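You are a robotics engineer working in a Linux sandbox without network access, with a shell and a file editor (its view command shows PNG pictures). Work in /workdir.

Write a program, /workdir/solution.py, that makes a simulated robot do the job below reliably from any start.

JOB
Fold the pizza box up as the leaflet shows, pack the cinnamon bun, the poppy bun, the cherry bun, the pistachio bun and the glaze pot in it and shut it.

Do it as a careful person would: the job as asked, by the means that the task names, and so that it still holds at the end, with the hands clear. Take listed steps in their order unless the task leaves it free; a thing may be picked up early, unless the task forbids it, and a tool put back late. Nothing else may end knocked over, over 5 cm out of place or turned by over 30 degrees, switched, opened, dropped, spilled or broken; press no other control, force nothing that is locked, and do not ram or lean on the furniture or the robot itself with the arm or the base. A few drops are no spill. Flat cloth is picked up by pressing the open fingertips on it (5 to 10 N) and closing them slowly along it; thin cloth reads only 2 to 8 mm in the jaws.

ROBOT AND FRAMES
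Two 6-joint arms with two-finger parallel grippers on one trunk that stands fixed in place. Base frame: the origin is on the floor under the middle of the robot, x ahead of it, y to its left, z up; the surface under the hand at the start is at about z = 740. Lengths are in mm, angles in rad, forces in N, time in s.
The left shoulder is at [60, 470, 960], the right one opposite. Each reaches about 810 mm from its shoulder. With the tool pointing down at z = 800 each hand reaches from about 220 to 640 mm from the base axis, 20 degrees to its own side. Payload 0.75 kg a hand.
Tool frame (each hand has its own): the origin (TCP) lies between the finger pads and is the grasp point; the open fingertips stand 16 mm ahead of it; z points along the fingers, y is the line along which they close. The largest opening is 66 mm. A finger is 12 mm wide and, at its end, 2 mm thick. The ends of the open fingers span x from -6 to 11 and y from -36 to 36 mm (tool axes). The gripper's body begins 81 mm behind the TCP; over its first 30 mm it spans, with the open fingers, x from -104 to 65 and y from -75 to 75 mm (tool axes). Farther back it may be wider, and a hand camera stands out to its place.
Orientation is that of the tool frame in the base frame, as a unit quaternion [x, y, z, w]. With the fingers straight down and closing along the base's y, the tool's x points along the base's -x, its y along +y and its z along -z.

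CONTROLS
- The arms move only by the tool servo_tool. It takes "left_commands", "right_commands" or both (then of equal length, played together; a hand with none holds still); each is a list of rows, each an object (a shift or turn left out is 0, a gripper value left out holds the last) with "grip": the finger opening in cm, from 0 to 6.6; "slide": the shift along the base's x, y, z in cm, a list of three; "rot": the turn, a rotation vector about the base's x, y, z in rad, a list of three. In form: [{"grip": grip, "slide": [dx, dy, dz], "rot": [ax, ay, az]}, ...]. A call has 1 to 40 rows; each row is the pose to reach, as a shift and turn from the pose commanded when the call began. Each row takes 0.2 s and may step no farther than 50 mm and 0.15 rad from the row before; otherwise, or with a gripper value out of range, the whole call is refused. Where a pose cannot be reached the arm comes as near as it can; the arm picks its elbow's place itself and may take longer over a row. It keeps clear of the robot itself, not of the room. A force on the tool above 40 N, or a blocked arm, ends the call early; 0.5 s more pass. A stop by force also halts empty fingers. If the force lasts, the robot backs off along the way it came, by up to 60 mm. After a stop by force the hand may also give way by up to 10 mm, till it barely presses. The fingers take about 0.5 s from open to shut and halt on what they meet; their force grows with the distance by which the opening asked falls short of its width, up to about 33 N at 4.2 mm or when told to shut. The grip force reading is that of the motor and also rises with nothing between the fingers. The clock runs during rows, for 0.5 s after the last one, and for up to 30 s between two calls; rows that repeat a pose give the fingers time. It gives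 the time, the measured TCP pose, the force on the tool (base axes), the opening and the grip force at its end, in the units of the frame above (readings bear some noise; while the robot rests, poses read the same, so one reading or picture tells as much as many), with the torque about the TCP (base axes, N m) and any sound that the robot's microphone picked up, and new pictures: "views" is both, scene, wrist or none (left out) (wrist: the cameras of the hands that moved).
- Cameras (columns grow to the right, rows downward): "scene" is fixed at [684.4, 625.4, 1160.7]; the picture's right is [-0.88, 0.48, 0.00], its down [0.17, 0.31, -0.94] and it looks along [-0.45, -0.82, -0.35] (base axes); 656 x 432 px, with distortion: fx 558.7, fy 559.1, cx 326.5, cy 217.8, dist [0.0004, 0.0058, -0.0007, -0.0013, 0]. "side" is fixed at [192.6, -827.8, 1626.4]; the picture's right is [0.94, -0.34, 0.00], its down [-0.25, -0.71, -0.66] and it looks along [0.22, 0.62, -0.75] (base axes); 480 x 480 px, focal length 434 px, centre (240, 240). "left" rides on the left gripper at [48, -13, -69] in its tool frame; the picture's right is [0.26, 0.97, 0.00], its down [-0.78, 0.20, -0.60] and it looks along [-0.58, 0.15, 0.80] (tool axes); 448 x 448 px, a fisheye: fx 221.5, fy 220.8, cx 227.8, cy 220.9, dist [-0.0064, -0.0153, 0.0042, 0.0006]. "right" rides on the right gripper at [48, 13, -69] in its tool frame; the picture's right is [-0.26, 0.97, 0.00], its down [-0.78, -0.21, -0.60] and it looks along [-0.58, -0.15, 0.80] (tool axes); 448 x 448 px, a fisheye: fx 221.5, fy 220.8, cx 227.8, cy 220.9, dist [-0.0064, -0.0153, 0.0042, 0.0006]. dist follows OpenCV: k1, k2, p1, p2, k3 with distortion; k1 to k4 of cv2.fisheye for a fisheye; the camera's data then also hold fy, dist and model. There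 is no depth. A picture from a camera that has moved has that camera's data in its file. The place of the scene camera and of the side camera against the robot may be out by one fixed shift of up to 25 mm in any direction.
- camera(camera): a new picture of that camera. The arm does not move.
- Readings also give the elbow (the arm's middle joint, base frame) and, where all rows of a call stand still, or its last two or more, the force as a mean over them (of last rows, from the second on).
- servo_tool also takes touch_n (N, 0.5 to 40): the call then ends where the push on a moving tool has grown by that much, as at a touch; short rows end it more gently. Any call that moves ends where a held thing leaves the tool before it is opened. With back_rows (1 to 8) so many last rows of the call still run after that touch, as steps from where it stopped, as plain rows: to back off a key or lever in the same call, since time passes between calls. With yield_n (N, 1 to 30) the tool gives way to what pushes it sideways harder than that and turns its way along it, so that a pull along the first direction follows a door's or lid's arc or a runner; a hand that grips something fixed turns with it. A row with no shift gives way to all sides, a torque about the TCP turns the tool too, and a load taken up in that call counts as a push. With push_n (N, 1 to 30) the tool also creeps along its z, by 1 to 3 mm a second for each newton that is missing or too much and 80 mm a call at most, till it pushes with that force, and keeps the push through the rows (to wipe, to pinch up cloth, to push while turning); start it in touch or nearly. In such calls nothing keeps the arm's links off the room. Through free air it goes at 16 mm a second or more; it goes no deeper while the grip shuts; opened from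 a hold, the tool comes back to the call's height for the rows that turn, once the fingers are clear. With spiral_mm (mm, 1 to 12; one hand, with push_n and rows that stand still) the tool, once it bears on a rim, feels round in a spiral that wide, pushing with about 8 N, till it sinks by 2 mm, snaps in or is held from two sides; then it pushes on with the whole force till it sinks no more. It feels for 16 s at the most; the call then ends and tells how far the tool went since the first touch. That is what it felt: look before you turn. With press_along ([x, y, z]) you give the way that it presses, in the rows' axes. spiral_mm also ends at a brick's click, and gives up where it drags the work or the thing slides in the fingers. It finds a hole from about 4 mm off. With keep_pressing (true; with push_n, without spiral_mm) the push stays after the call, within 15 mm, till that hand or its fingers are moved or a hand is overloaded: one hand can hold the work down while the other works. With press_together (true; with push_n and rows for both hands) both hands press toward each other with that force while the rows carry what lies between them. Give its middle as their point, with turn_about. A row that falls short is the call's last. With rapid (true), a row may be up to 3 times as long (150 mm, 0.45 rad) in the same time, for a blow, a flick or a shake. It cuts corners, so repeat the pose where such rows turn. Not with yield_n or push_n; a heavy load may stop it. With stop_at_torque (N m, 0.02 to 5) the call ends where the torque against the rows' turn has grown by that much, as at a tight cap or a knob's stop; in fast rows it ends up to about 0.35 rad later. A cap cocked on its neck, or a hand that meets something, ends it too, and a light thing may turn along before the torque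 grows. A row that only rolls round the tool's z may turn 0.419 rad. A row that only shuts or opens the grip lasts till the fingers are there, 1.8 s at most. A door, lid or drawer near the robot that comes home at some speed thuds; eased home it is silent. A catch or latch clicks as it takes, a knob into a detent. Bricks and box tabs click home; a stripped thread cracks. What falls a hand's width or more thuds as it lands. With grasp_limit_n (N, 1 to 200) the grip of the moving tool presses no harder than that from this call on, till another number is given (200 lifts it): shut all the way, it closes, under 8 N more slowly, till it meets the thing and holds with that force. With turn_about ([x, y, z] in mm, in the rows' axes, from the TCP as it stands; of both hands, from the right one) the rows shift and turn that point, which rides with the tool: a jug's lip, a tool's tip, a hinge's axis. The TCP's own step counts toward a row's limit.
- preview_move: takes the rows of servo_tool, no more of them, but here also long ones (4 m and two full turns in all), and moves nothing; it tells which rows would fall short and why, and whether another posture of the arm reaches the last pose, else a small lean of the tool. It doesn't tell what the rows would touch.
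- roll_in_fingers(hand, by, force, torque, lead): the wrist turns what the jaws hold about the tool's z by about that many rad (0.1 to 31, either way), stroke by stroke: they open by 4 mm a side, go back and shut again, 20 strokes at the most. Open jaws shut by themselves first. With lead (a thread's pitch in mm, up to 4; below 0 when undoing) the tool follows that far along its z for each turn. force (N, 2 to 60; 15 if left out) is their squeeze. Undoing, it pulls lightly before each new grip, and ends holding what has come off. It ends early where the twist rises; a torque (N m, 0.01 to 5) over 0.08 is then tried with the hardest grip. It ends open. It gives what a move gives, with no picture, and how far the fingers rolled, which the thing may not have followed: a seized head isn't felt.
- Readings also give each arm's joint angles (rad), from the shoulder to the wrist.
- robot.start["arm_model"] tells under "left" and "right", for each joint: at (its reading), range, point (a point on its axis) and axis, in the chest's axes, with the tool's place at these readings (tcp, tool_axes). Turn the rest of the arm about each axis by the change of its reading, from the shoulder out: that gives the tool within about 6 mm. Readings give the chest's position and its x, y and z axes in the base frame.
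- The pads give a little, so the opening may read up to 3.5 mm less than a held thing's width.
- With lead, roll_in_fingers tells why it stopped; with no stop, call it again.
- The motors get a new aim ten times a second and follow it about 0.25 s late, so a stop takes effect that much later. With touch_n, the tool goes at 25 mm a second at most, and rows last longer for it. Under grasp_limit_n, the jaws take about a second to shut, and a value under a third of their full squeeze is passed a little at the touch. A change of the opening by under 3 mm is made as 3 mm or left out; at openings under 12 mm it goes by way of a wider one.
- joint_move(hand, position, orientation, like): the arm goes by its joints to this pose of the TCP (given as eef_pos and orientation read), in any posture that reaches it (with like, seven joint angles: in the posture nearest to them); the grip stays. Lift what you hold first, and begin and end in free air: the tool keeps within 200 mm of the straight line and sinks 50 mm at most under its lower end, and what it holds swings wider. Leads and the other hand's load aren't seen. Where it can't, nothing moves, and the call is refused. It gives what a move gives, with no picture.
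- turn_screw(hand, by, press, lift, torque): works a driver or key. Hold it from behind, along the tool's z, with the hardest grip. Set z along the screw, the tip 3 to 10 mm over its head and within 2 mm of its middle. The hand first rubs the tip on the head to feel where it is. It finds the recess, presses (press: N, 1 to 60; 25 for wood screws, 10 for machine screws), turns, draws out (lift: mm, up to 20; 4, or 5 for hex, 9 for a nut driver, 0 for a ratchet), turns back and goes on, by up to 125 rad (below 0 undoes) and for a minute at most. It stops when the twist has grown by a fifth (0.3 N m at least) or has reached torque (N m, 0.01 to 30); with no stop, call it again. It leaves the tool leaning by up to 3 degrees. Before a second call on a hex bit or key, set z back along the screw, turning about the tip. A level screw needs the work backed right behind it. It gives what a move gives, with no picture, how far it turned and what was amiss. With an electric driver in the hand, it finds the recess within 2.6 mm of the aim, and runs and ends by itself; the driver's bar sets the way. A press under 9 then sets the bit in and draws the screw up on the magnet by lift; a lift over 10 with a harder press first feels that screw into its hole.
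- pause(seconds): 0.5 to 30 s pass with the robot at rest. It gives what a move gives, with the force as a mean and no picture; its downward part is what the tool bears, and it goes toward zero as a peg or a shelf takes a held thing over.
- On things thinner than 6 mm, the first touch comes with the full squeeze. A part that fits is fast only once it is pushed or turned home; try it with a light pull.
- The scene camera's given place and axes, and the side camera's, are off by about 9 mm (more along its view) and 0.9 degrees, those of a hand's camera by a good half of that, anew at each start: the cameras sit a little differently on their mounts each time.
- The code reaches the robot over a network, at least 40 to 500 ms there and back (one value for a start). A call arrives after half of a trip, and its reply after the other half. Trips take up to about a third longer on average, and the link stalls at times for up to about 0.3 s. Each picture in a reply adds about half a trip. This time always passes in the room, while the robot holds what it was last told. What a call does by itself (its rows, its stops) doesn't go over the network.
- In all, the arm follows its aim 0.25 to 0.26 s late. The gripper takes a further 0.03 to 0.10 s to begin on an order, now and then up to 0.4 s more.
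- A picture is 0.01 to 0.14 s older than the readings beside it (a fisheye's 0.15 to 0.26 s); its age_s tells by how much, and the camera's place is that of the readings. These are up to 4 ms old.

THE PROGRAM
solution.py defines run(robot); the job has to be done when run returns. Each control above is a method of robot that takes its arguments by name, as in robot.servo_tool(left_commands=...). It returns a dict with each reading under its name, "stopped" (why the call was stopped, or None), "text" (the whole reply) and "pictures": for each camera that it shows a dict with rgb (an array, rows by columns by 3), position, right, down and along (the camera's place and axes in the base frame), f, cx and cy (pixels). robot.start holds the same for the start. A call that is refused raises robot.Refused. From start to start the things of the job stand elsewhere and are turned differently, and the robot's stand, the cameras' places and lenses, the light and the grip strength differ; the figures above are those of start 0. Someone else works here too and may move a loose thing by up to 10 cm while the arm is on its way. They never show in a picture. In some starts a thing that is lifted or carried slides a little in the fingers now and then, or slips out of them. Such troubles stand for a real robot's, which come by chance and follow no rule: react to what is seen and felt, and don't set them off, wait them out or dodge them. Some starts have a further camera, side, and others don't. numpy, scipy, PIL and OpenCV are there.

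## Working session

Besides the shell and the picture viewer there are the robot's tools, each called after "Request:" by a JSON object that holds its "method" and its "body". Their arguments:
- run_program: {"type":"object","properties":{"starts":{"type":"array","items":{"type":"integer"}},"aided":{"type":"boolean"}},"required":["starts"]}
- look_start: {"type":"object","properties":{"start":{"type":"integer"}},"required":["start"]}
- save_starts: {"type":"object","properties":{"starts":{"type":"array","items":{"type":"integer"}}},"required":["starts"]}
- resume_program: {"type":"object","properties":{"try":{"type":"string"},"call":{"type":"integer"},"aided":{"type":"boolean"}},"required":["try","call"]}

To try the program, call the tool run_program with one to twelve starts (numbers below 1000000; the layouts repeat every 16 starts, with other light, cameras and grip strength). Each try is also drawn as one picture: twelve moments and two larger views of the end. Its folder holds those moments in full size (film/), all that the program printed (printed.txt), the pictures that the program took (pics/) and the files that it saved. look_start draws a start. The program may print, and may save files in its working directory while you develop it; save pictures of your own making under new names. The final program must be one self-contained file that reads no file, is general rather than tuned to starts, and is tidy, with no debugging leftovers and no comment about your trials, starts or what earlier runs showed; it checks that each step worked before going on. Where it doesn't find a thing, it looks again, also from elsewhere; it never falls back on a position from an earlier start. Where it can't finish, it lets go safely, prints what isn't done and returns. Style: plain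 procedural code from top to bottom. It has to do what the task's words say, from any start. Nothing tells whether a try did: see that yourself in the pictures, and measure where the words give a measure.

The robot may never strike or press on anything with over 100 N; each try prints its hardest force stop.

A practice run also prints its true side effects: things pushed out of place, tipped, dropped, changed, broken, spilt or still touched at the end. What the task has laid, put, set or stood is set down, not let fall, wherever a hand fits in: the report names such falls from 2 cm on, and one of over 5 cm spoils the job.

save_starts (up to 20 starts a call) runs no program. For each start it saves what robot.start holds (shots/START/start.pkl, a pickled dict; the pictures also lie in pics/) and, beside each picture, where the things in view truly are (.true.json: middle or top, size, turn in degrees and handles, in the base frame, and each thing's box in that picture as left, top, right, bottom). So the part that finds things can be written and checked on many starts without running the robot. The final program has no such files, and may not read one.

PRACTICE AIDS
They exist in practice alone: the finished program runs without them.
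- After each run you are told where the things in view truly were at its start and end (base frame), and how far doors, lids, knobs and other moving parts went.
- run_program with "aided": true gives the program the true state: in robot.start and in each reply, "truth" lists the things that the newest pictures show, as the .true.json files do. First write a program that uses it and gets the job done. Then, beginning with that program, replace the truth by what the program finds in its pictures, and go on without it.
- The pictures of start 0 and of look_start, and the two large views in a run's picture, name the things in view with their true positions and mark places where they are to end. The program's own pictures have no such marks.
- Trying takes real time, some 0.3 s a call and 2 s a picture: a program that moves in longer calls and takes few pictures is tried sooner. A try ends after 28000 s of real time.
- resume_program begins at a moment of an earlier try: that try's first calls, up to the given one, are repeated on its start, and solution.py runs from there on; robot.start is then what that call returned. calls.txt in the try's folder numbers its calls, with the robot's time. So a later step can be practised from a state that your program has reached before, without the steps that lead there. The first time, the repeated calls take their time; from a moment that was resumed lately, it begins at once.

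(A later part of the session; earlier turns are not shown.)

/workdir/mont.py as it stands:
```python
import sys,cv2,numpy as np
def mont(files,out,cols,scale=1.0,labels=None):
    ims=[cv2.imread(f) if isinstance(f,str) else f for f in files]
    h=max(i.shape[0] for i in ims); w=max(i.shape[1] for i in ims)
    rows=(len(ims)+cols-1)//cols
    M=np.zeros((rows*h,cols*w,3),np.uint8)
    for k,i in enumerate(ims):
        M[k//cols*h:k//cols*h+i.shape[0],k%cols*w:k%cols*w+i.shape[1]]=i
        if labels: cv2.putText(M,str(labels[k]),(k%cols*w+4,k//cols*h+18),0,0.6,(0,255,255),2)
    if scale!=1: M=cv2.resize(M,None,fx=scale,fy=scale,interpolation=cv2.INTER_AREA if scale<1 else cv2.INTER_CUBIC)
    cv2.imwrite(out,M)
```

View /workdir/runs/058_start3/film.png

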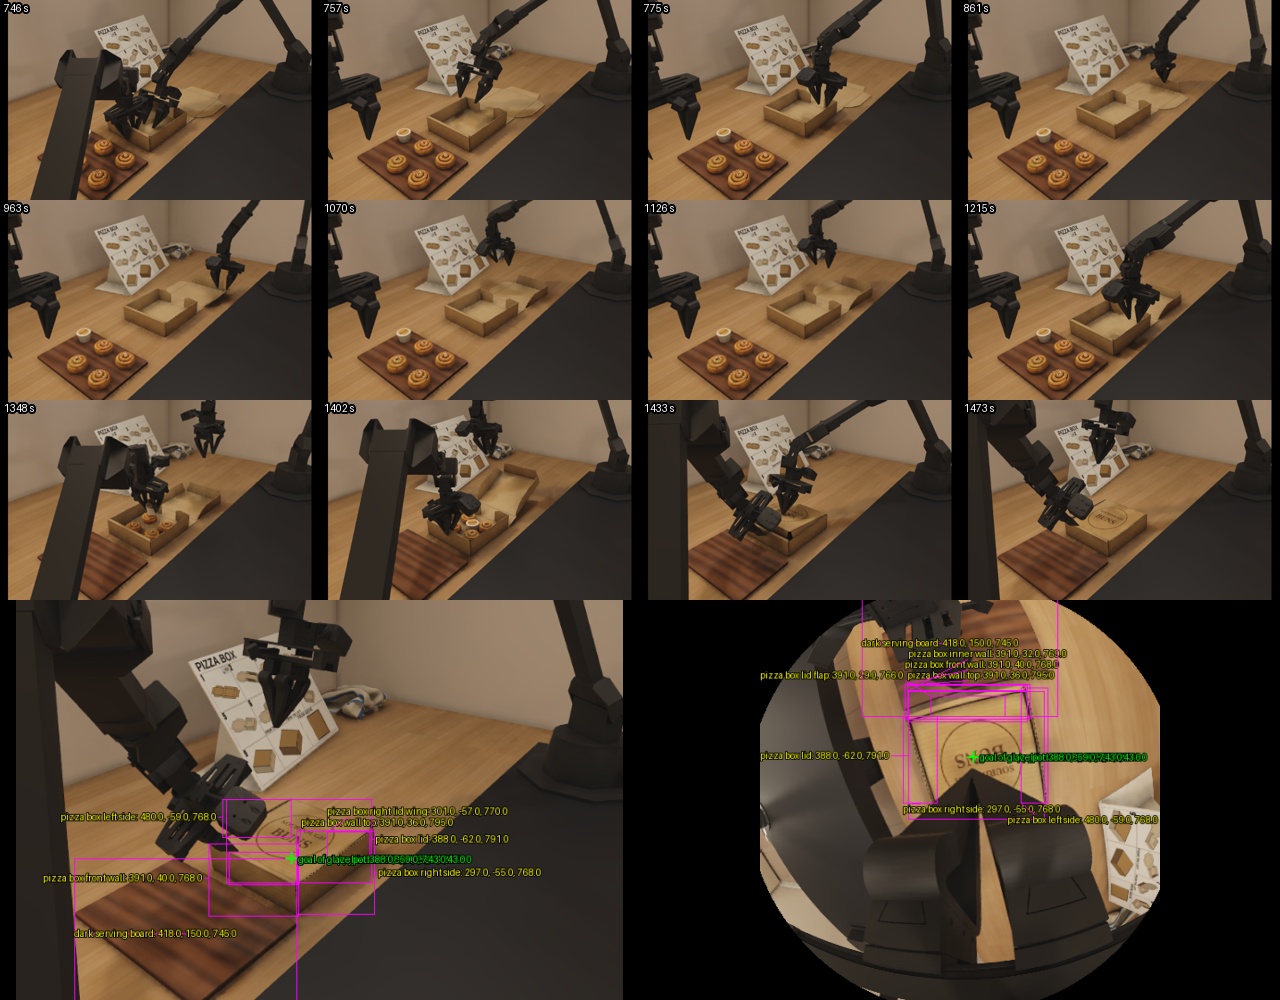

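```bash
cd /workdir && cat cam.py fit0.py cal1.py | cut -c1-220; ls runs/007_start3 | head; cat cal2.py | head -60 | cut -c1-200
```

```text
import numpy as np, cv2, json, glob
from scipy.spatial.transform import Rotation as Rot
np.set_printoptions(precision=1,suppress=True,linewidth=200)
def load(base):
    d=json.load(open(base+'.json'))
    for k in ('position','right','down','along','dist'):
        if k in d: d[k]=np.array(d[k],float)
    d['rgb']=cv2.imread(base+'.png')[:,:,::-1].copy()
    return d
def camRT(p):
    R=np.column_stack([p['right'],p['down'],p['along']]); u,s,v=np.linalg.svd(R)
    return u@v,np.array(p['position'],float)
def projc(p,Q):
    x,y,z=Q[...,0],Q[...,1],Q[...,2]
    fy=p.get('fy',p['f'])
    if p.get('model')=='fisheye':
        r=np.hypot(x,y)+1e-9; th=np.arctan2(r,z); k=p['dist']; t2=th*th
        s=th*(1+t2*(k[0]+t2*(k[1]+t2*(k[2]+t2*k[3]))))/r
        return np.stack([p['cx']+p['f']*x*s,p['cy']+fy*y*s],-1)
    z=np.maximum(z,1e-3); a=x/z;b=y/z
    if 'dist' in p:
        k=p['dist']; r2=np.minimum(a*a+b*b,4); s=1+r2*(k[0]+r2*(k[1]+r2*k[4]))
        a,b=a*s+2*k[2]*a*b+k[3]*(r2+2*a*a),b*s+k[2]*(r2+2*b*b)+2*k[3]*a*b
    return np.stack([p['cx']+p['f']*a,p['cy']+fy*b],-1)
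def proj(p,P,RT=None):
    R,t=RT or camRT(p)
    return projc(p,(np.asarray(P,float)-t)@R)
def Rz(a): return np.array([[np.cos(a),-np.sin(a),0],[np.sin(a),np.cos(a),0],[0,0,1]])
def rectify(p,c,yaw,xr,yr,s,RT=None):
    X,Y=np.meshgrid(np.arange(xr[0],xr[1],1/s),np.arange(yr[0],yr[1],1/s),indexing='ij')
    P=np.stack([X,Y,0*X],-1)@Rz(yaw).T+c
    uv=proj(p,P,RT).astype(np.float32)
    return cv2.remap(p['rgb'],uv[...,0],uv[...,1],cv2.INTER_CUBIC)
from cam import *
from scipy.ndimage import map_coordinates, gaussian_filter1d
import pickle
HALF=[(0,-206),(33,-206),(34,-209),(66,-209),(67,-206),(86,-206),(88.7,-156),(94,-152.5),(132.5,-152.5),(142.5,-133),(142.5,-94),(144.5,-93),(144.5,93),(142.5,94),(142.5,133),(132.5,152.5),(94,152.5),(87,156.5),(97,159.5
CRE=[((91.5,-93),(91.5,93)),((0,96.5),(88,96.5)),((0,149.7),(86,149.7)),((0,333.4),(82,333.4)),((87,158),(87,328)),((0,-96.5),(30,-96.5)),((95,93.3),(140,93.3)),((95,-93.3),(140,-93.3)),((93,-148),(93,-98)),((93,148),(93
def samples(step=7):
    P=[];N=[];K=[]
    for kind,segs in ((0,list(zip(HALF,HALF[1:]))),(1,CRE)):
        for a,b in segs:
            a=np.array(a,float);b=np.array(b,float);L=np.linalg.norm(b-a)
            if L<12: continue
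            n=int(L//step); d=(b-a)/L
            for u in (np.arange(n)+.5)/n:
                for s in (1,-1):
                    P.append(np.r_[(a+(b-a)*u)*[s,1],3]); N.append([-d[1]*s,d[0],0]); K.append(kind)
    return np.array(P),np.array(N),np.array(K)
def chans(rgb):
    x=np.log(cv2.GaussianBlur(rgb.astype(np.float32),(0,0),0.7)+4)
    C=(x[...,1]-x[...,0])-.45*(x[...,2]-x[...,1]); Y=x[...,:2].mean(-1)
    bad=cv2.dilate((rgb.max(-1)<55).astype(np.uint8),np.ones((1,1)))
    bad=cv2.dilate(cv2.morphologyEx(bad,cv2.MORPH_OPEN,np.ones((7,7))),np.ones((7,7)))
    return C,Y,bad
def fit(p,R,t,P,N,K,sched=(20,14,9,6,4,3,2,1.5,1.5)):
    C,Y,bad=chans(p['rgb']); H,W=C.shape
    T=np.cross(N,[0,0,1])
    for sig in sched:
        uv=proj(p,P,(R,t)); tu=proj(p,P+T,(R,t))-uv; tu/=np.linalg.norm(tu,axis=1)[:,None]
        n=np.c_[-tu[:,1],tu[:,0]]; n*=np.sign(((proj(p,P+N,(R,t))-uv)*n).sum(1))[:,None]
        r=int(2.5*sig+4); d=np.arange(-r,r+.1,0.5)
        g=uv[:,None,None,:]+d[None,:,None,None]*n[:,None,None,:]+np.arange(-3,4,1.5)[None,None,:,None]*tu[:,None,None,:]
        co=[g[...,1],g[...,0]]
        c=map_coordinates(C,co,order=1).mean(2); y=map_coordinates(Y,co,order=1).mean(2); b=map_coordinates(bad,co,order=0,cval=1).max(2)
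        s0=gaussian_filter1d(c,2.4,order=1,axis=1)/0.006; s1=gaussian_filter1d(y,2.6,order=2,axis=1)/0.003
        s=np.clip(np.where(K[:,None]==0,s0,s1),0,None)*(1-b)
        pk=np.zeros_like(s); pk[:,1:-1]=(s[:,1:-1]>s[:,:-2])&(s[:,1:-1]>=s[:,2:])&(b[:,2:]==0)&(b[:,:-2]==0)
        off=np.zeros_like(s); off[:,1:-1]=.25*(s[:,:-2]-s[:,2:])/np.minimum(s[:,:-2]-2*s[:,1:-1]+s[:,2:],-1e-9)
        D=d+off*pk; sc=pk*s**3/(0.4+s**3)
        Q=(P-t)@R; J=np.zeros((len(P),6))
        for k in range(6):
            e=np.zeros(6); e[k]=1
            J[:,k]=((projc(p,Q-e[:3]*.1-np.cross(e[3:]*1e-3,Q))-uv)*n).sum(1)/(.1 if k<3 else 1e-3)
        x=np.zeros(6); pr=np.diag(1/np.array([10,10,10,.06,.06,.06])**2)
        for it in range(5):
            w=sc*np.exp(-.5*((D-(J@x)[:,None])/sig)**2); ws=w.sum(1); m=(w*D).sum(1)/(ws+1e-9); ww=ws/(ws+0.15)
            Hs=J.T@(J*ww[:,None]); x=np.linalg.solve(Hs+pr*sig**2,J.T@(ww*m))
        t=t+R@x[:3]; R=R@Rot.from_rotvec(x[3:]).as_matrix()
    vis=b[:,len(d)//2]==0
    return R,t,ww[vis].mean(),vis.sum(),np.sqrt(((m-J@x)**2*ww).sum()/ww.sum()),Hs
def boxpose(TR):
    A=[];Bq=[]
    loc={'':(0,0),' right front ear':(118,-122.6),' left front ear':(-118,-122.6),' right side':(118,0),' left side':(-118,0),' front wall':(0,-123.2),' wall top':(0,-153),' inner wall':(0,-182.3),' back wall':(0,123.2),
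    for k,v in loc.items():
        if 'pizza box'+k in TR: A.append(complex(*v)); Bq.append(complex(*TR['pizza box'+k]['centre'][:2]))
    A=np.array(A);Bq=np.array(Bq); r=((Bq-Bq.mean())*np.conj(A-A.mean())).sum(); r/=abs(r); c=Bq.mean()-r*A.mean()
    return np.array([c.real,c.imag,740]),np.angle(r)
if __name__=='__main__':
    P0,N0,K=samples(); acc=0;cnt=0; OUT={}
    for s in (0,3,15):
        TR,L=pickle.load(open(f'runs/007_start{s}/log.pkl','rb')); c,yaw=boxpose(TR); B=Rz(yaw)
        for a in L:
            p=a['pic']; R0,t0=camRT(p)
            R,t,q,nv,rms,Hs=fit(p,R0,t0,P0@B.T+c,N0@B.T,K)
            a.update(Rc=R,tc=t,qual=q,nv=nv,Hs=Hs)
            if 0: print(s,a['h'],'%.2f %d %.2f'%(q,nv,rms),(t-t0)@R0,np.degrees(Rot.from_matrix(R0.T@R).as_rotvec()))
            if q>0.6 and a['h']=='right':
                im=rectify(p,c+[0,0,3],yaw,(-160,160),(-225,395),3,(R,t)).astype(np.float32)
                X,Y=np.meshgrid(np.arange(-160,160,1/3),np.arange(-225,395,1/3),indexing='ij'); Pw=np.stack([X,Y,0*X],-1)@B.T+c
                dd=np.linalg.norm(Pw-t,axis=-1); w=((t[2]-743)/dd)**4/dd**4*cv2.erode((im.max(-1)>70).astype(np.uint8),np.ones((31,31)))
                acc=acc+im*w[...,None]; cnt=cnt+w
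        OUT[s]=(c,yaw,L)
    pickle.dump(OUT,open('tmp/calib.pkl','wb'))
    im=(acc+acc[::-1])/(cnt+cnt[::-1]+1e-20)[...,None]; im=np.clip((im-im.mean((0,1)))*3+im.mean((0,1)),0,255).astype(np.uint8)[:,:,::-1].copy()
    f=lambda x,y:(int((y+225)*3),int((x+160)*3))
    for a,b in list(zip(HALF,HALF[1:]))+CRE: cv2.line(im,f(-a[0],a[1]),f(-b[0],b[1]),(255,0,0),1)
    cv2.imwrite('tmp/a.png',im)
from kin import *
from cam import camRT
from scipy.optimize import least_squares
OUT=pickle.load(open('tmp/calib.pkl','rb'))
def grav(h,q):
    p,R,J=fk6(h,q,True); c=-110*R[:,2]-15*R[:,0]
    Jc=J[:3]+np.cross(J[3:].T,c).T
    return -Jc[2]/100
def mount(h,a):
    p,R=fk6(h,a['q']); R=Rot.from_quat(a['quat']).as_matrix(); Rc,tc=camRT(a['pic']); return R.T@Rc,R.T@(tc-a['pr'])
def model(h,a,x,M,mode):
    g=grav(h,a['q']); q=a['q']+x[:6]
    if 'f' in mode: q=q+x[12:18]*g
    if 's' in mode: q=q+x[18:24]*np.tanh(g/0.03)
    if 'd' in mode: q=q+x[24:30]*np.sign(a['dq'])
    p,R=fk6(h,q); Rc=R@M[0]@Rot.from_rotvec(x[9:12]).as_matrix(); tc=p+R@(M[1]+x[6:9]*100)
    if 'b' in mode: tc=tc+x[30:33]*100
    return Rc,tc,p,R
for s,(c,yaw,L) in OUT.items():
  for h in ('right','left'):
    A=[a for a in L if a['h']==h and a['qual']>.6]; Ms=[mount(h,a) for a in A]; M=(Rot.from_matrix([m[0] for m in Ms]).mean().as_matrix(),np.mean([m[1] for m in Ms],0))
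    for mode in ('','f','fs','fd','fsdb'):
        def res(x,raw=False):
            r=[]
            for a in A:
                Rc,tc,p,R=model(h,a,x,M,mode); dt=(tc-a['tc'])@Rc; dr=Rot.from_matrix(a['Rc'].T@Rc).as_rotvec()
                tip=M[0].T@(np.array([0,0,16])-M[1])
                r.append(np.r_[dt+np.cross(dr,tip),np.degrees(dr)*3])
            return np.array(r) if raw else np.r_[np.ravel(r),x/0.05]
        o=least_squares(res,np.zeros(33)); r=res(o.x,True)
        print(s,h,mode,len(A),'tip rms',r[:,:3].std(0),'rot',r[:,3:].std(0)/3)
        if mode in('fsdb',): print('     off',np.degrees(o.x[:6]),'mnt',o.x[6:9]*100,np.degrees(o.x[9:12]),'\n     flex',np.degrees(o.x[12:18]),'sg',np.degrees(o.x[18:24]),'dir',np.degrees(o.x[24:30]),o.x[30:]*100)
calls.txt
film
film.png
log.pkl
pics
printed.txt
solution.py
from cal1_lib import *
import cv2
from cam import proj
from mont import mont
CAL={}
ims=[]
for s,(c,yaw,L) in OUT.items():
  for h in ('right','left'):
    A=[a for a in L if a['h']==h and a['qual']>.6]; Ms=[mount(h,a) for a in A]; M=(Rot.from_matrix([m[0] for m in Ms]).mean().as_matrix(),np.mean([m[1] for m in Ms],0))
    mode='b'
    def res(x,raw=False):
        r=[]
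        for a in A:
            Rc,tc,p,R=model(h,a,x,M,mode); dt=(tc-a['tc'])@Rc; dr=Rot.from_matrix(a['Rc'].T@Rc).as_rotvec()
            tip=M[0].T@(np.array([0,0,16])-M[1]); r.append(np.r_[dt+np.cross(dr,tip),np.degrees(dr)*3])
        return np.r_[np.ravel(r),x/0.05]
    x=least_squares(res,np.zeros(33)).x
    Rm=M[0]@Rot.from_rotvec(x[9:12]).as_matrix(); tm=M[1]+x[6:9]*100
    CAL[s,h]=(np.r_[x[:6],x[30:33]*100,x[6:9]*100,x[9:12]],Rm,tm); print(s,h,np.degrees(x[:6]),x[30:33]*100,tm,M[1])
    p=dict(A[2]['pic']); p['rgb']=np.median([a['pic']['rgb'] for a in A],0).astype(np.uint8)
    for y in (33,-33):
        X,Z=np.meshgrid(np.arange(-25,25,1/6),np.arange(-30,25,1/6)); uv=proj(p,np.stack([X,0*X+y,Z],-1),(Rm,tm)).astype(np.float32)
        im=(255*(cv2.remap(p['rgb'],uv[...,0],uv[...,1],cv2.INTER_CUBIC)/255.)**.5).astype(np.uint8)[:,:,::-1].copy()
        for v in (-6,0,6): cv2.line(im,((v+25)*6,0),((v+25)*6,400),(0,255,0),1)
        for v in (0,16): cv2.line(im,(0,(v+30)*6),(400,(v+30)*6),(0,255,0),1)
        ims.append(im)
pickle.dump(CAL,open('tmp/CAL.pkl','wb'))
mont(ims,'tmp/a.png',4)
L=pickle.load(open('runs/008_start0/log.pkl','rb')); ims=[]
for k,ax in ((0,0),(2,0),(4,1),(6,1)):
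    a=L[k]; xl,Rm,tm=CAL[0,'left']; p,R=fk6('left',a['q']['left']+xl[:6]); p=p+xl[6:9]; RT=(R@Rm,p+R@tm)
    xr=CAL[0,'right'][0]; p,R=fk6('right',a['q']['right']+xr[:6]); p=p+xr[6:9]
    U,Z=np.meshgrid(np.arange(-130,100,1/2),np.arange(-230,30,1/2)); P=np.stack([U,0*U+(33 if k==0 else 0),Z],-1) if ax==0 else np.stack([0*U,U,Z],-1)
    uv=proj(a['pic'],P@R.T+p,RT).astype(np.float32); im=cv2.remap(a['pic']['rgb'],uv[...,0],uv[...,1],cv2.INTER_CUBIC)[:,:,::-1].copy()
    for v in range(-120,100,20): cv2.line(im,((v+130)*2,0),((v+130)*2,600),(0,255*(v==0),255),1)
    for v in range(-220,30,20): cv2.line(im,(0,(v+230)*2),(600,(v+230)*2),(0,255*(v==0),255),1)
    ims.append(im)
mont(ims,'tmp/b.png',4)
```

```bash
cd /workdir && ls && wc -l core.py fold.py pack.py dbg.py tmp/r.py && cat core.py
```

```text
cal1.py
cal1_lib.py
cal2.py
cam.py
core.py
dbg.py
fit0.py
fold.py
keep
kin.py
lib0.py
mk.sh
mont.py
pack.py
pics
pm.py
pr.sh
runs
shots
solution.py
start0
tmp
  279 core.py
  298 fold.py
  160 pack.py
   88 dbg.py
   23 tmp/r.py
  848 total
import re
import numpy as np
import cv2
from scipy.ndimage import map_coordinates, gaussian_filter1d
from scipy.optimize import least_squares
from scipy.spatial.transform import Rotation

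TABLE = 740.0
UP = np.array([0.0, 0.0, 1.0])
TIP = 16.0
JOINT_LO = np.array([-3.054, -1.815, 0.035, -3.054, -1.832, -3.054])
JOINT_HI = np.array([3.054, 1.221, 3.106, 3.054, 2.199, 3.054])
JOINT_STIFFNESS = np.array([150.0, 260.0, 430.0, 62.0, 100.0, 14.0])
GEAR_LOSS = np.array([0.0, 0.35, 0.35, 0.0, 0.0, 0.0])
ARM = {}
NOW = {}


class Stuck(Exception):
    """The job can't be carried on."""


def unit(v):
    v = np.asarray(v, float)
    return v / np.linalg.norm(v)


def rot_x(a):
    return np.array([[1, 0, 0], [0, np.cos(a), -np.sin(a)], [0, np.sin(a), np.cos(a)]])


def rot_y(a):
    return np.array([[np.cos(a), 0, np.sin(a)], [0, 1, 0], [-np.sin(a), 0, np.cos(a)]])


def rot_z(a):
    return np.array([[np.cos(a), -np.sin(a), 0], [np.sin(a), np.cos(a), 0], [0, 0, 1]])


def turn(rotvec):
    return Rotation.from_rotvec(rotvec).as_matrix()


def turn_between(R0, R1):
    return Rotation.from_matrix(R1 @ R0.T).as_rotvec()


def tool_axes(along, closing):
    z = unit(along)
    y = unit(np.asarray(closing, float) - z * (z @ closing))
    return np.column_stack([np.cross(y, z), y, z])


def forward(hand, q, jacobian=False):
    """Fingertip pose of an ideal arm at the joint angles q."""
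    s = -1 if hand == "left" else 1
    shoulder = np.array([60.0, -470.0 * s, 960.0])
    R1 = rot_z(s * q[0])
    R2 = R1 @ rot_y(q[1])
    elbow = shoulder + R2 @ [59.7, 0, 300]
    R3 = R2 @ rot_y(q[2])
    wrist = elbow + 300 * R3[:, 2]
    R4 = R3 @ rot_z(s * q[3])
    R = R4 @ rot_y(q[4]) @ rot_z(s * q[5])
    tip = wrist + (199.7 + TIP) * R[:, 2]
    if not jacobian:
        return tip, R
    axes = np.array([s * UP, R1[:, 1], R1[:, 1], s * R3[:, 2], R4[:, 1], s * R[:, 2]])
    return np.cross(axes, tip - np.array([shoulder, shoulder, elbow, wrist, wrist, wrist])).T


def inverse(hand, tip, R):
    """Joint angles of an ideal arm for a fingertip pose, or None beyond its reach."""
    s = -1 if hand == "left" else 1
    w = tip - (199.7 + TIP) * R[:, 2] - [60.0, -470.0 * s, 960.0]
    upper, fore, kink = np.hypot(59.7, 300), 300.0, np.arctan2(59.7, 300)
    c = (w @ w - upper ** 2 - fore ** 2) / (2 * upper * fore)
    if abs(c) > 1:
        return None
    bend, heading = np.arccos(c), np.arctan2(w[1], w[0])
    q2 = np.arctan2(np.hypot(w[0], w[1]), w[2]) - np.arctan2(fore * np.sin(bend), upper + fore * c) - kink
    M = (rot_z(heading) @ rot_y(q2 + bend + kink)).T @ R
    return np.array([s * heading, q2, bend + kink, s * np.arctan2(M[1, 2], M[0, 2]),
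                     np.arccos(np.clip(M[2, 2], -1, 1)), s * np.arctan2(M[2, 1], -M[2, 0])])


def true_pose(hand, q=None, cal=None):
    """Calibrated fingertip pose. cal: joint offsets (6), shift of the arm (3), camera shift (3) and turn (3)."""
    cal = ARM[hand]["cal"] if cal is None else cal
    tip, R = forward(hand, (ARM[hand]["q"] if q is None else q) + cal[:6])
    return tip + cal[6:9], R


def joints_for(hand, tip, R):
    cal = ARM[hand]["cal"]
    q = inverse(hand, np.asarray(tip, float) - cal[6:9], R)
    return None if q is None else q - cal[:6]


def reachable(hand, tip, R, margin=0.05):
    q = joints_for(hand, tip, R)
    return q is not None and q[4] > 0.2 and bool(((q > JOINT_LO + margin) & (q < JOINT_HI - margin)).all())


def joint_lag(q, side):
    """Reading minus command that friction leaves; side is +1 for a joint that was rising, -1 for a falling one."""
    radius = 306 * np.sin(q[1] + 0.196) + 300 * np.sin(q[1] + q[2])
    rising = np.array([-3.0, 2.5, -2.0, -4.0, -4.5, -5.0])
    falling = np.array([2.5, np.clip(10 + 0.07 * radius, 25, 43), 13.0, 3.5, 6.0, 4.0])
    return (rising * (1 + side) + falling * (1 - side)) / 2000


def take(reply):
    NOW["reply"] = reply
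    for hand, arm in ARM.items():
        arm["q"] = np.array(reply[hand + "_joint angles"], float)[[0, 1, 3, 4, 5, 6]]
        arm["width"] = reply[hand + "_grip_width"]
    return reply


def in_rows(poses):
    """Puts poses in between wherever a step from one to the next is too long for a row."""
    rows = {hand: [] for hand in poses}
    for i in range(len(next(iter(poses.values())))):
        ends = {hand: (poses[hand][i - 1] if i else ARM[hand]["sent"], poses[hand][i]) for hand in poses}
        parts = 1 + int(max(max(np.linalg.norm(b[0] - a[0]) / 48, np.linalg.norm(turn_between(a[1], b[1])) / 0.145) for a, b in ends.values()))
        for hand, (a, b) in ends.items():
            rows[hand] += [(a[0] + (b[0] - a[0]) * u, turn(turn_between(a[1], b[1]) * u) @ a[1], b[2]) for u in np.arange(1, parts + 1) / parts]
    return rows


def send(commands, carrying=False, **options):
    """Plays equally long lists of (joint command, opening) for one or both hands and tells whether they ran to the end.
    Card that yields in the jaws reads as a lost hold, which counts only while something is carried."""
    rows = {hand: [forward(hand, q) + (grip,) for q, grip in steps] for hand, steps in commands.items()}
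    rows = {hand: [(tip - TIP * R[:, 2], R, grip) for tip, R, grip in poses] for hand, poses in rows.items()}
    while all(rows.values()):
        rows, call, done = in_rows(rows), dict(options), 40
        for hand, poses in rows.items():
            p0, R0 = ARM[hand]["sent"]
            call[hand + "_commands"] = [{"slide": ((p - p0) / 10).tolist(), "rot": turn_between(R0, R).tolist(), "grip": grip / 10}
                                        for p, R, grip in poses[:40]]
            ARM[hand]["sent"] = poses[:40][-1][:2]
        reply = take(NOW["robot"].servo_tool(**call))
        short = [hand for hand in rows if reply["stopped"] or hand + " hand out of reach" in reply["text"]]
        for hand in short:
            ARM[hand]["sent"] = np.array(reply[hand + "_eef_pos"], float), Rotation.from_quat(reply[hand + "_orientation"]).as_matrix()
        yielded = re.search(r"stopped in row (\d+).*held thing left", reply["text"])
        if yielded and not carrying:
            debug("~", end="")
            done = min(int(yielded.group(1)), len(next(iter(rows.values()))) - 1)
        elif short:
            debug("SHORT", [l[:110] for l in reply["text"].split("\n") if "out of reach" in l or "stopped" in l])
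            for hand in short:
                ARM[hand]["aim"], ARM[hand]["trim"] = true_pose(hand), np.zeros(6)
            return False
        rows = {hand: poses[done:] for hand, poses in rows.items()}
    return True


def step(tip, R, grip=None, force=None):
    return np.asarray(tip, float), R, grip, force


def follow(paths, **options):
    """Moves the hands along lists of steps, one a row, making up for joint friction and adding the forces asked.
    The fingers answer sooner than the arm, so they get their orders a row later."""
    count = max(len(path) + (path[-1][2] not in (None, path[-2][2] if len(path) > 1 else ARM[hand]["grip"])) for hand, path in paths.items())
    commands = {}
    for hand, path in paths.items():
        arm = ARM[hand]
        before = joints_for(hand, *arm["aim"])
        before = arm["q"] if before is None else before
        commands[hand] = []
        for tip, R, grip, force in path + path[-1:] * (count - len(path)):
            q = joints_for(hand, tip, R)
            if q is None:
                raise Stuck("a place is out of the %s hand's reach" % hand)
            arm["side"] = np.clip(arm["side"] + (q - before) / 0.0015, -1, 1)
            arm["trim"] = arm["trim"] * np.exp(-np.abs(q - before) / 0.03)
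            command = q - joint_lag(q, arm["side"]) + arm["trim"]
            if force is not None:
                command = command + forward(hand, q, True).T @ force / 1000 / JOINT_STIFFNESS * (1 - GEAR_LOSS * arm["side"])
            commands[hand].append((command, arm["grip"]))
            arm["grip"] = arm["grip"] if grip is None else float(np.clip(grip, 0, 66))
            before = q
        arm["aim"] = path[-1][:2]
    return send(commands, **options)


def line(start, end, speed=120, grip=None, force=None):
    """Steps from one pose to another at about that many mm a second."""
    (p0, R0), (p1, R1) = start[:2], end[:2]
    p1, spin = np.asarray(p1, float), turn_between(R0, R1)
    count = int(np.ceil(max(np.linalg.norm(p1 - p0) / (0.2 * speed), np.linalg.norm(spin) / min(0.125, speed / 600), 0.5)))
    return [step(p0 + (p1 - p0) * u, turn(spin * u) @ R0, grip, force) for u in np.arange(1, count + 1) / count]


def move(hand, tip, R=None, speed=120, grip=None, force=None, hold=0, **options):
    aim = ARM[hand]["aim"]
    path = line(aim, (tip, aim[1] if R is None else R), speed, grip, force)
    return follow({hand: path + path[-1:] * hold}, **options)


def wait(seconds):
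    return take(NOW["robot"].pause(seconds=seconds))


def settle(hand, tolerance=1.2, tries=3):
    """In free air, trims the joint commands till the fingertips are at their aim."""
    arm = ARM[hand]
    for _ in range(tries):
        if np.linalg.norm(true_pose(hand)[0] - arm["aim"][0]) < tolerance:
            break
        miss = joints_for(hand, *arm["aim"]) - arm["q"]
        off = np.abs(miss) > 0.0012
        onward = off & (miss * arm["side"] > 0)
        arm["trim"] = np.where(onward, arm["trim"] + np.clip(miss, -0.02, 0.02), np.where(off, 0, arm["trim"]))
        arm["side"] = np.where(off, np.sign(miss), arm["side"])
        follow({hand: [step(*arm["aim"])] * 2})
    return np.linalg.norm(true_pose(hand)[0] - arm["aim"][0])


def jump(hand, tip, R):
    """Goes by the joints to a pose in free air; the commanded pose is known exactly afterwards."""
    arm = ARM[hand]
    q = joints_for(hand, tip, R)
    arm["side"], arm["trim"] = np.sign(q - arm["q"]), np.zeros(6)
    command = q - joint_lag(q, arm["side"])
    p, Rc = forward(hand, command)
    p = p - TIP * Rc[:, 2]
    take(NOW["robot"].joint_move(hand=hand, position=p.tolist(), orientation=Rotation.from_matrix(Rc).as_quat().tolist(),
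                                 like=np.insert(command, 2, 0).tolist()))
    arm["sent"], arm["aim"] = (p, Rc), (np.asarray(tip, float), R)


def begin(robot):
    NOW["robot"] = robot
    for hand in ("left", "right"):
        ARM[hand] = {"cal": np.zeros(15), "side": np.zeros(6), "trim": np.zeros(6), "grip": 66.0}
    take(robot.start)
    for hand, arm in ARM.items():
        arm["aim"] = true_pose(hand)
        arm["sent"] = (arm["aim"][0] - TIP * arm["aim"][1][:, 2], arm["aim"][1])


HAND_POINTS = np.array([[x, y, z] for x in (-20, 20) for y in (-77, 77) for z in (-89, -118)]
                       + [[64, y, z] for y in (-30, 30) for z in (-84, -110)]
                       + [[-106, y, z] for y in (-25, 25) for z in (-110, -153)]
                       + [[x, y, -215] for x in (-45, 45) for y in (-45, 45)], float)


def leeway(hand, path):
    """How well a path can be followed: the least distance from a joint's end in rad, below zero if it can't."""
    least, before = 1.0, None
    for tip, R in (s[:2] for s in path):
        q = joints_for(hand, tip, R)
        if q is None or (before is not None and np.abs(q - before).max() > 2.0):
            return -1.0
        points = tip + HAND_POINTS @ R.T
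        bench = np.maximum(points[:, 0] - 180, points[:, 2] - 845).min()
        least = min(least, (q - JOINT_LO).min() - 0.06, (JOINT_HI - q).min() - 0.06, q[4] - 0.25, (q[2] - 0.35) / 2, bench / 100)
        before = q
    return least


def travel(hand, tip, R, grip=None, height=TABLE + 130):
    """Up, across at a safe height and down to a pose in free air."""
    here, there = ARM[hand]["aim"], np.asarray(tip, float)
    over = np.r_[there[:2], max(height, there[2])]
    up = np.r_[here[0][:2], max(height, here[0][2])]
    if up[2] > here[0][2] + 1:
        move(hand, up, speed=150)
    across = line((up, here[1]), (over, R), 220, grip)
    if np.linalg.norm(turn_between(here[1], R)) < 1.0 and leeway(hand, across) > -0.04:
        follow({hand: across + line((over, R), (there, R), 150, grip)})
    else:
        jump(hand, over, R)
        move(hand, there, R, 150, grip)
```

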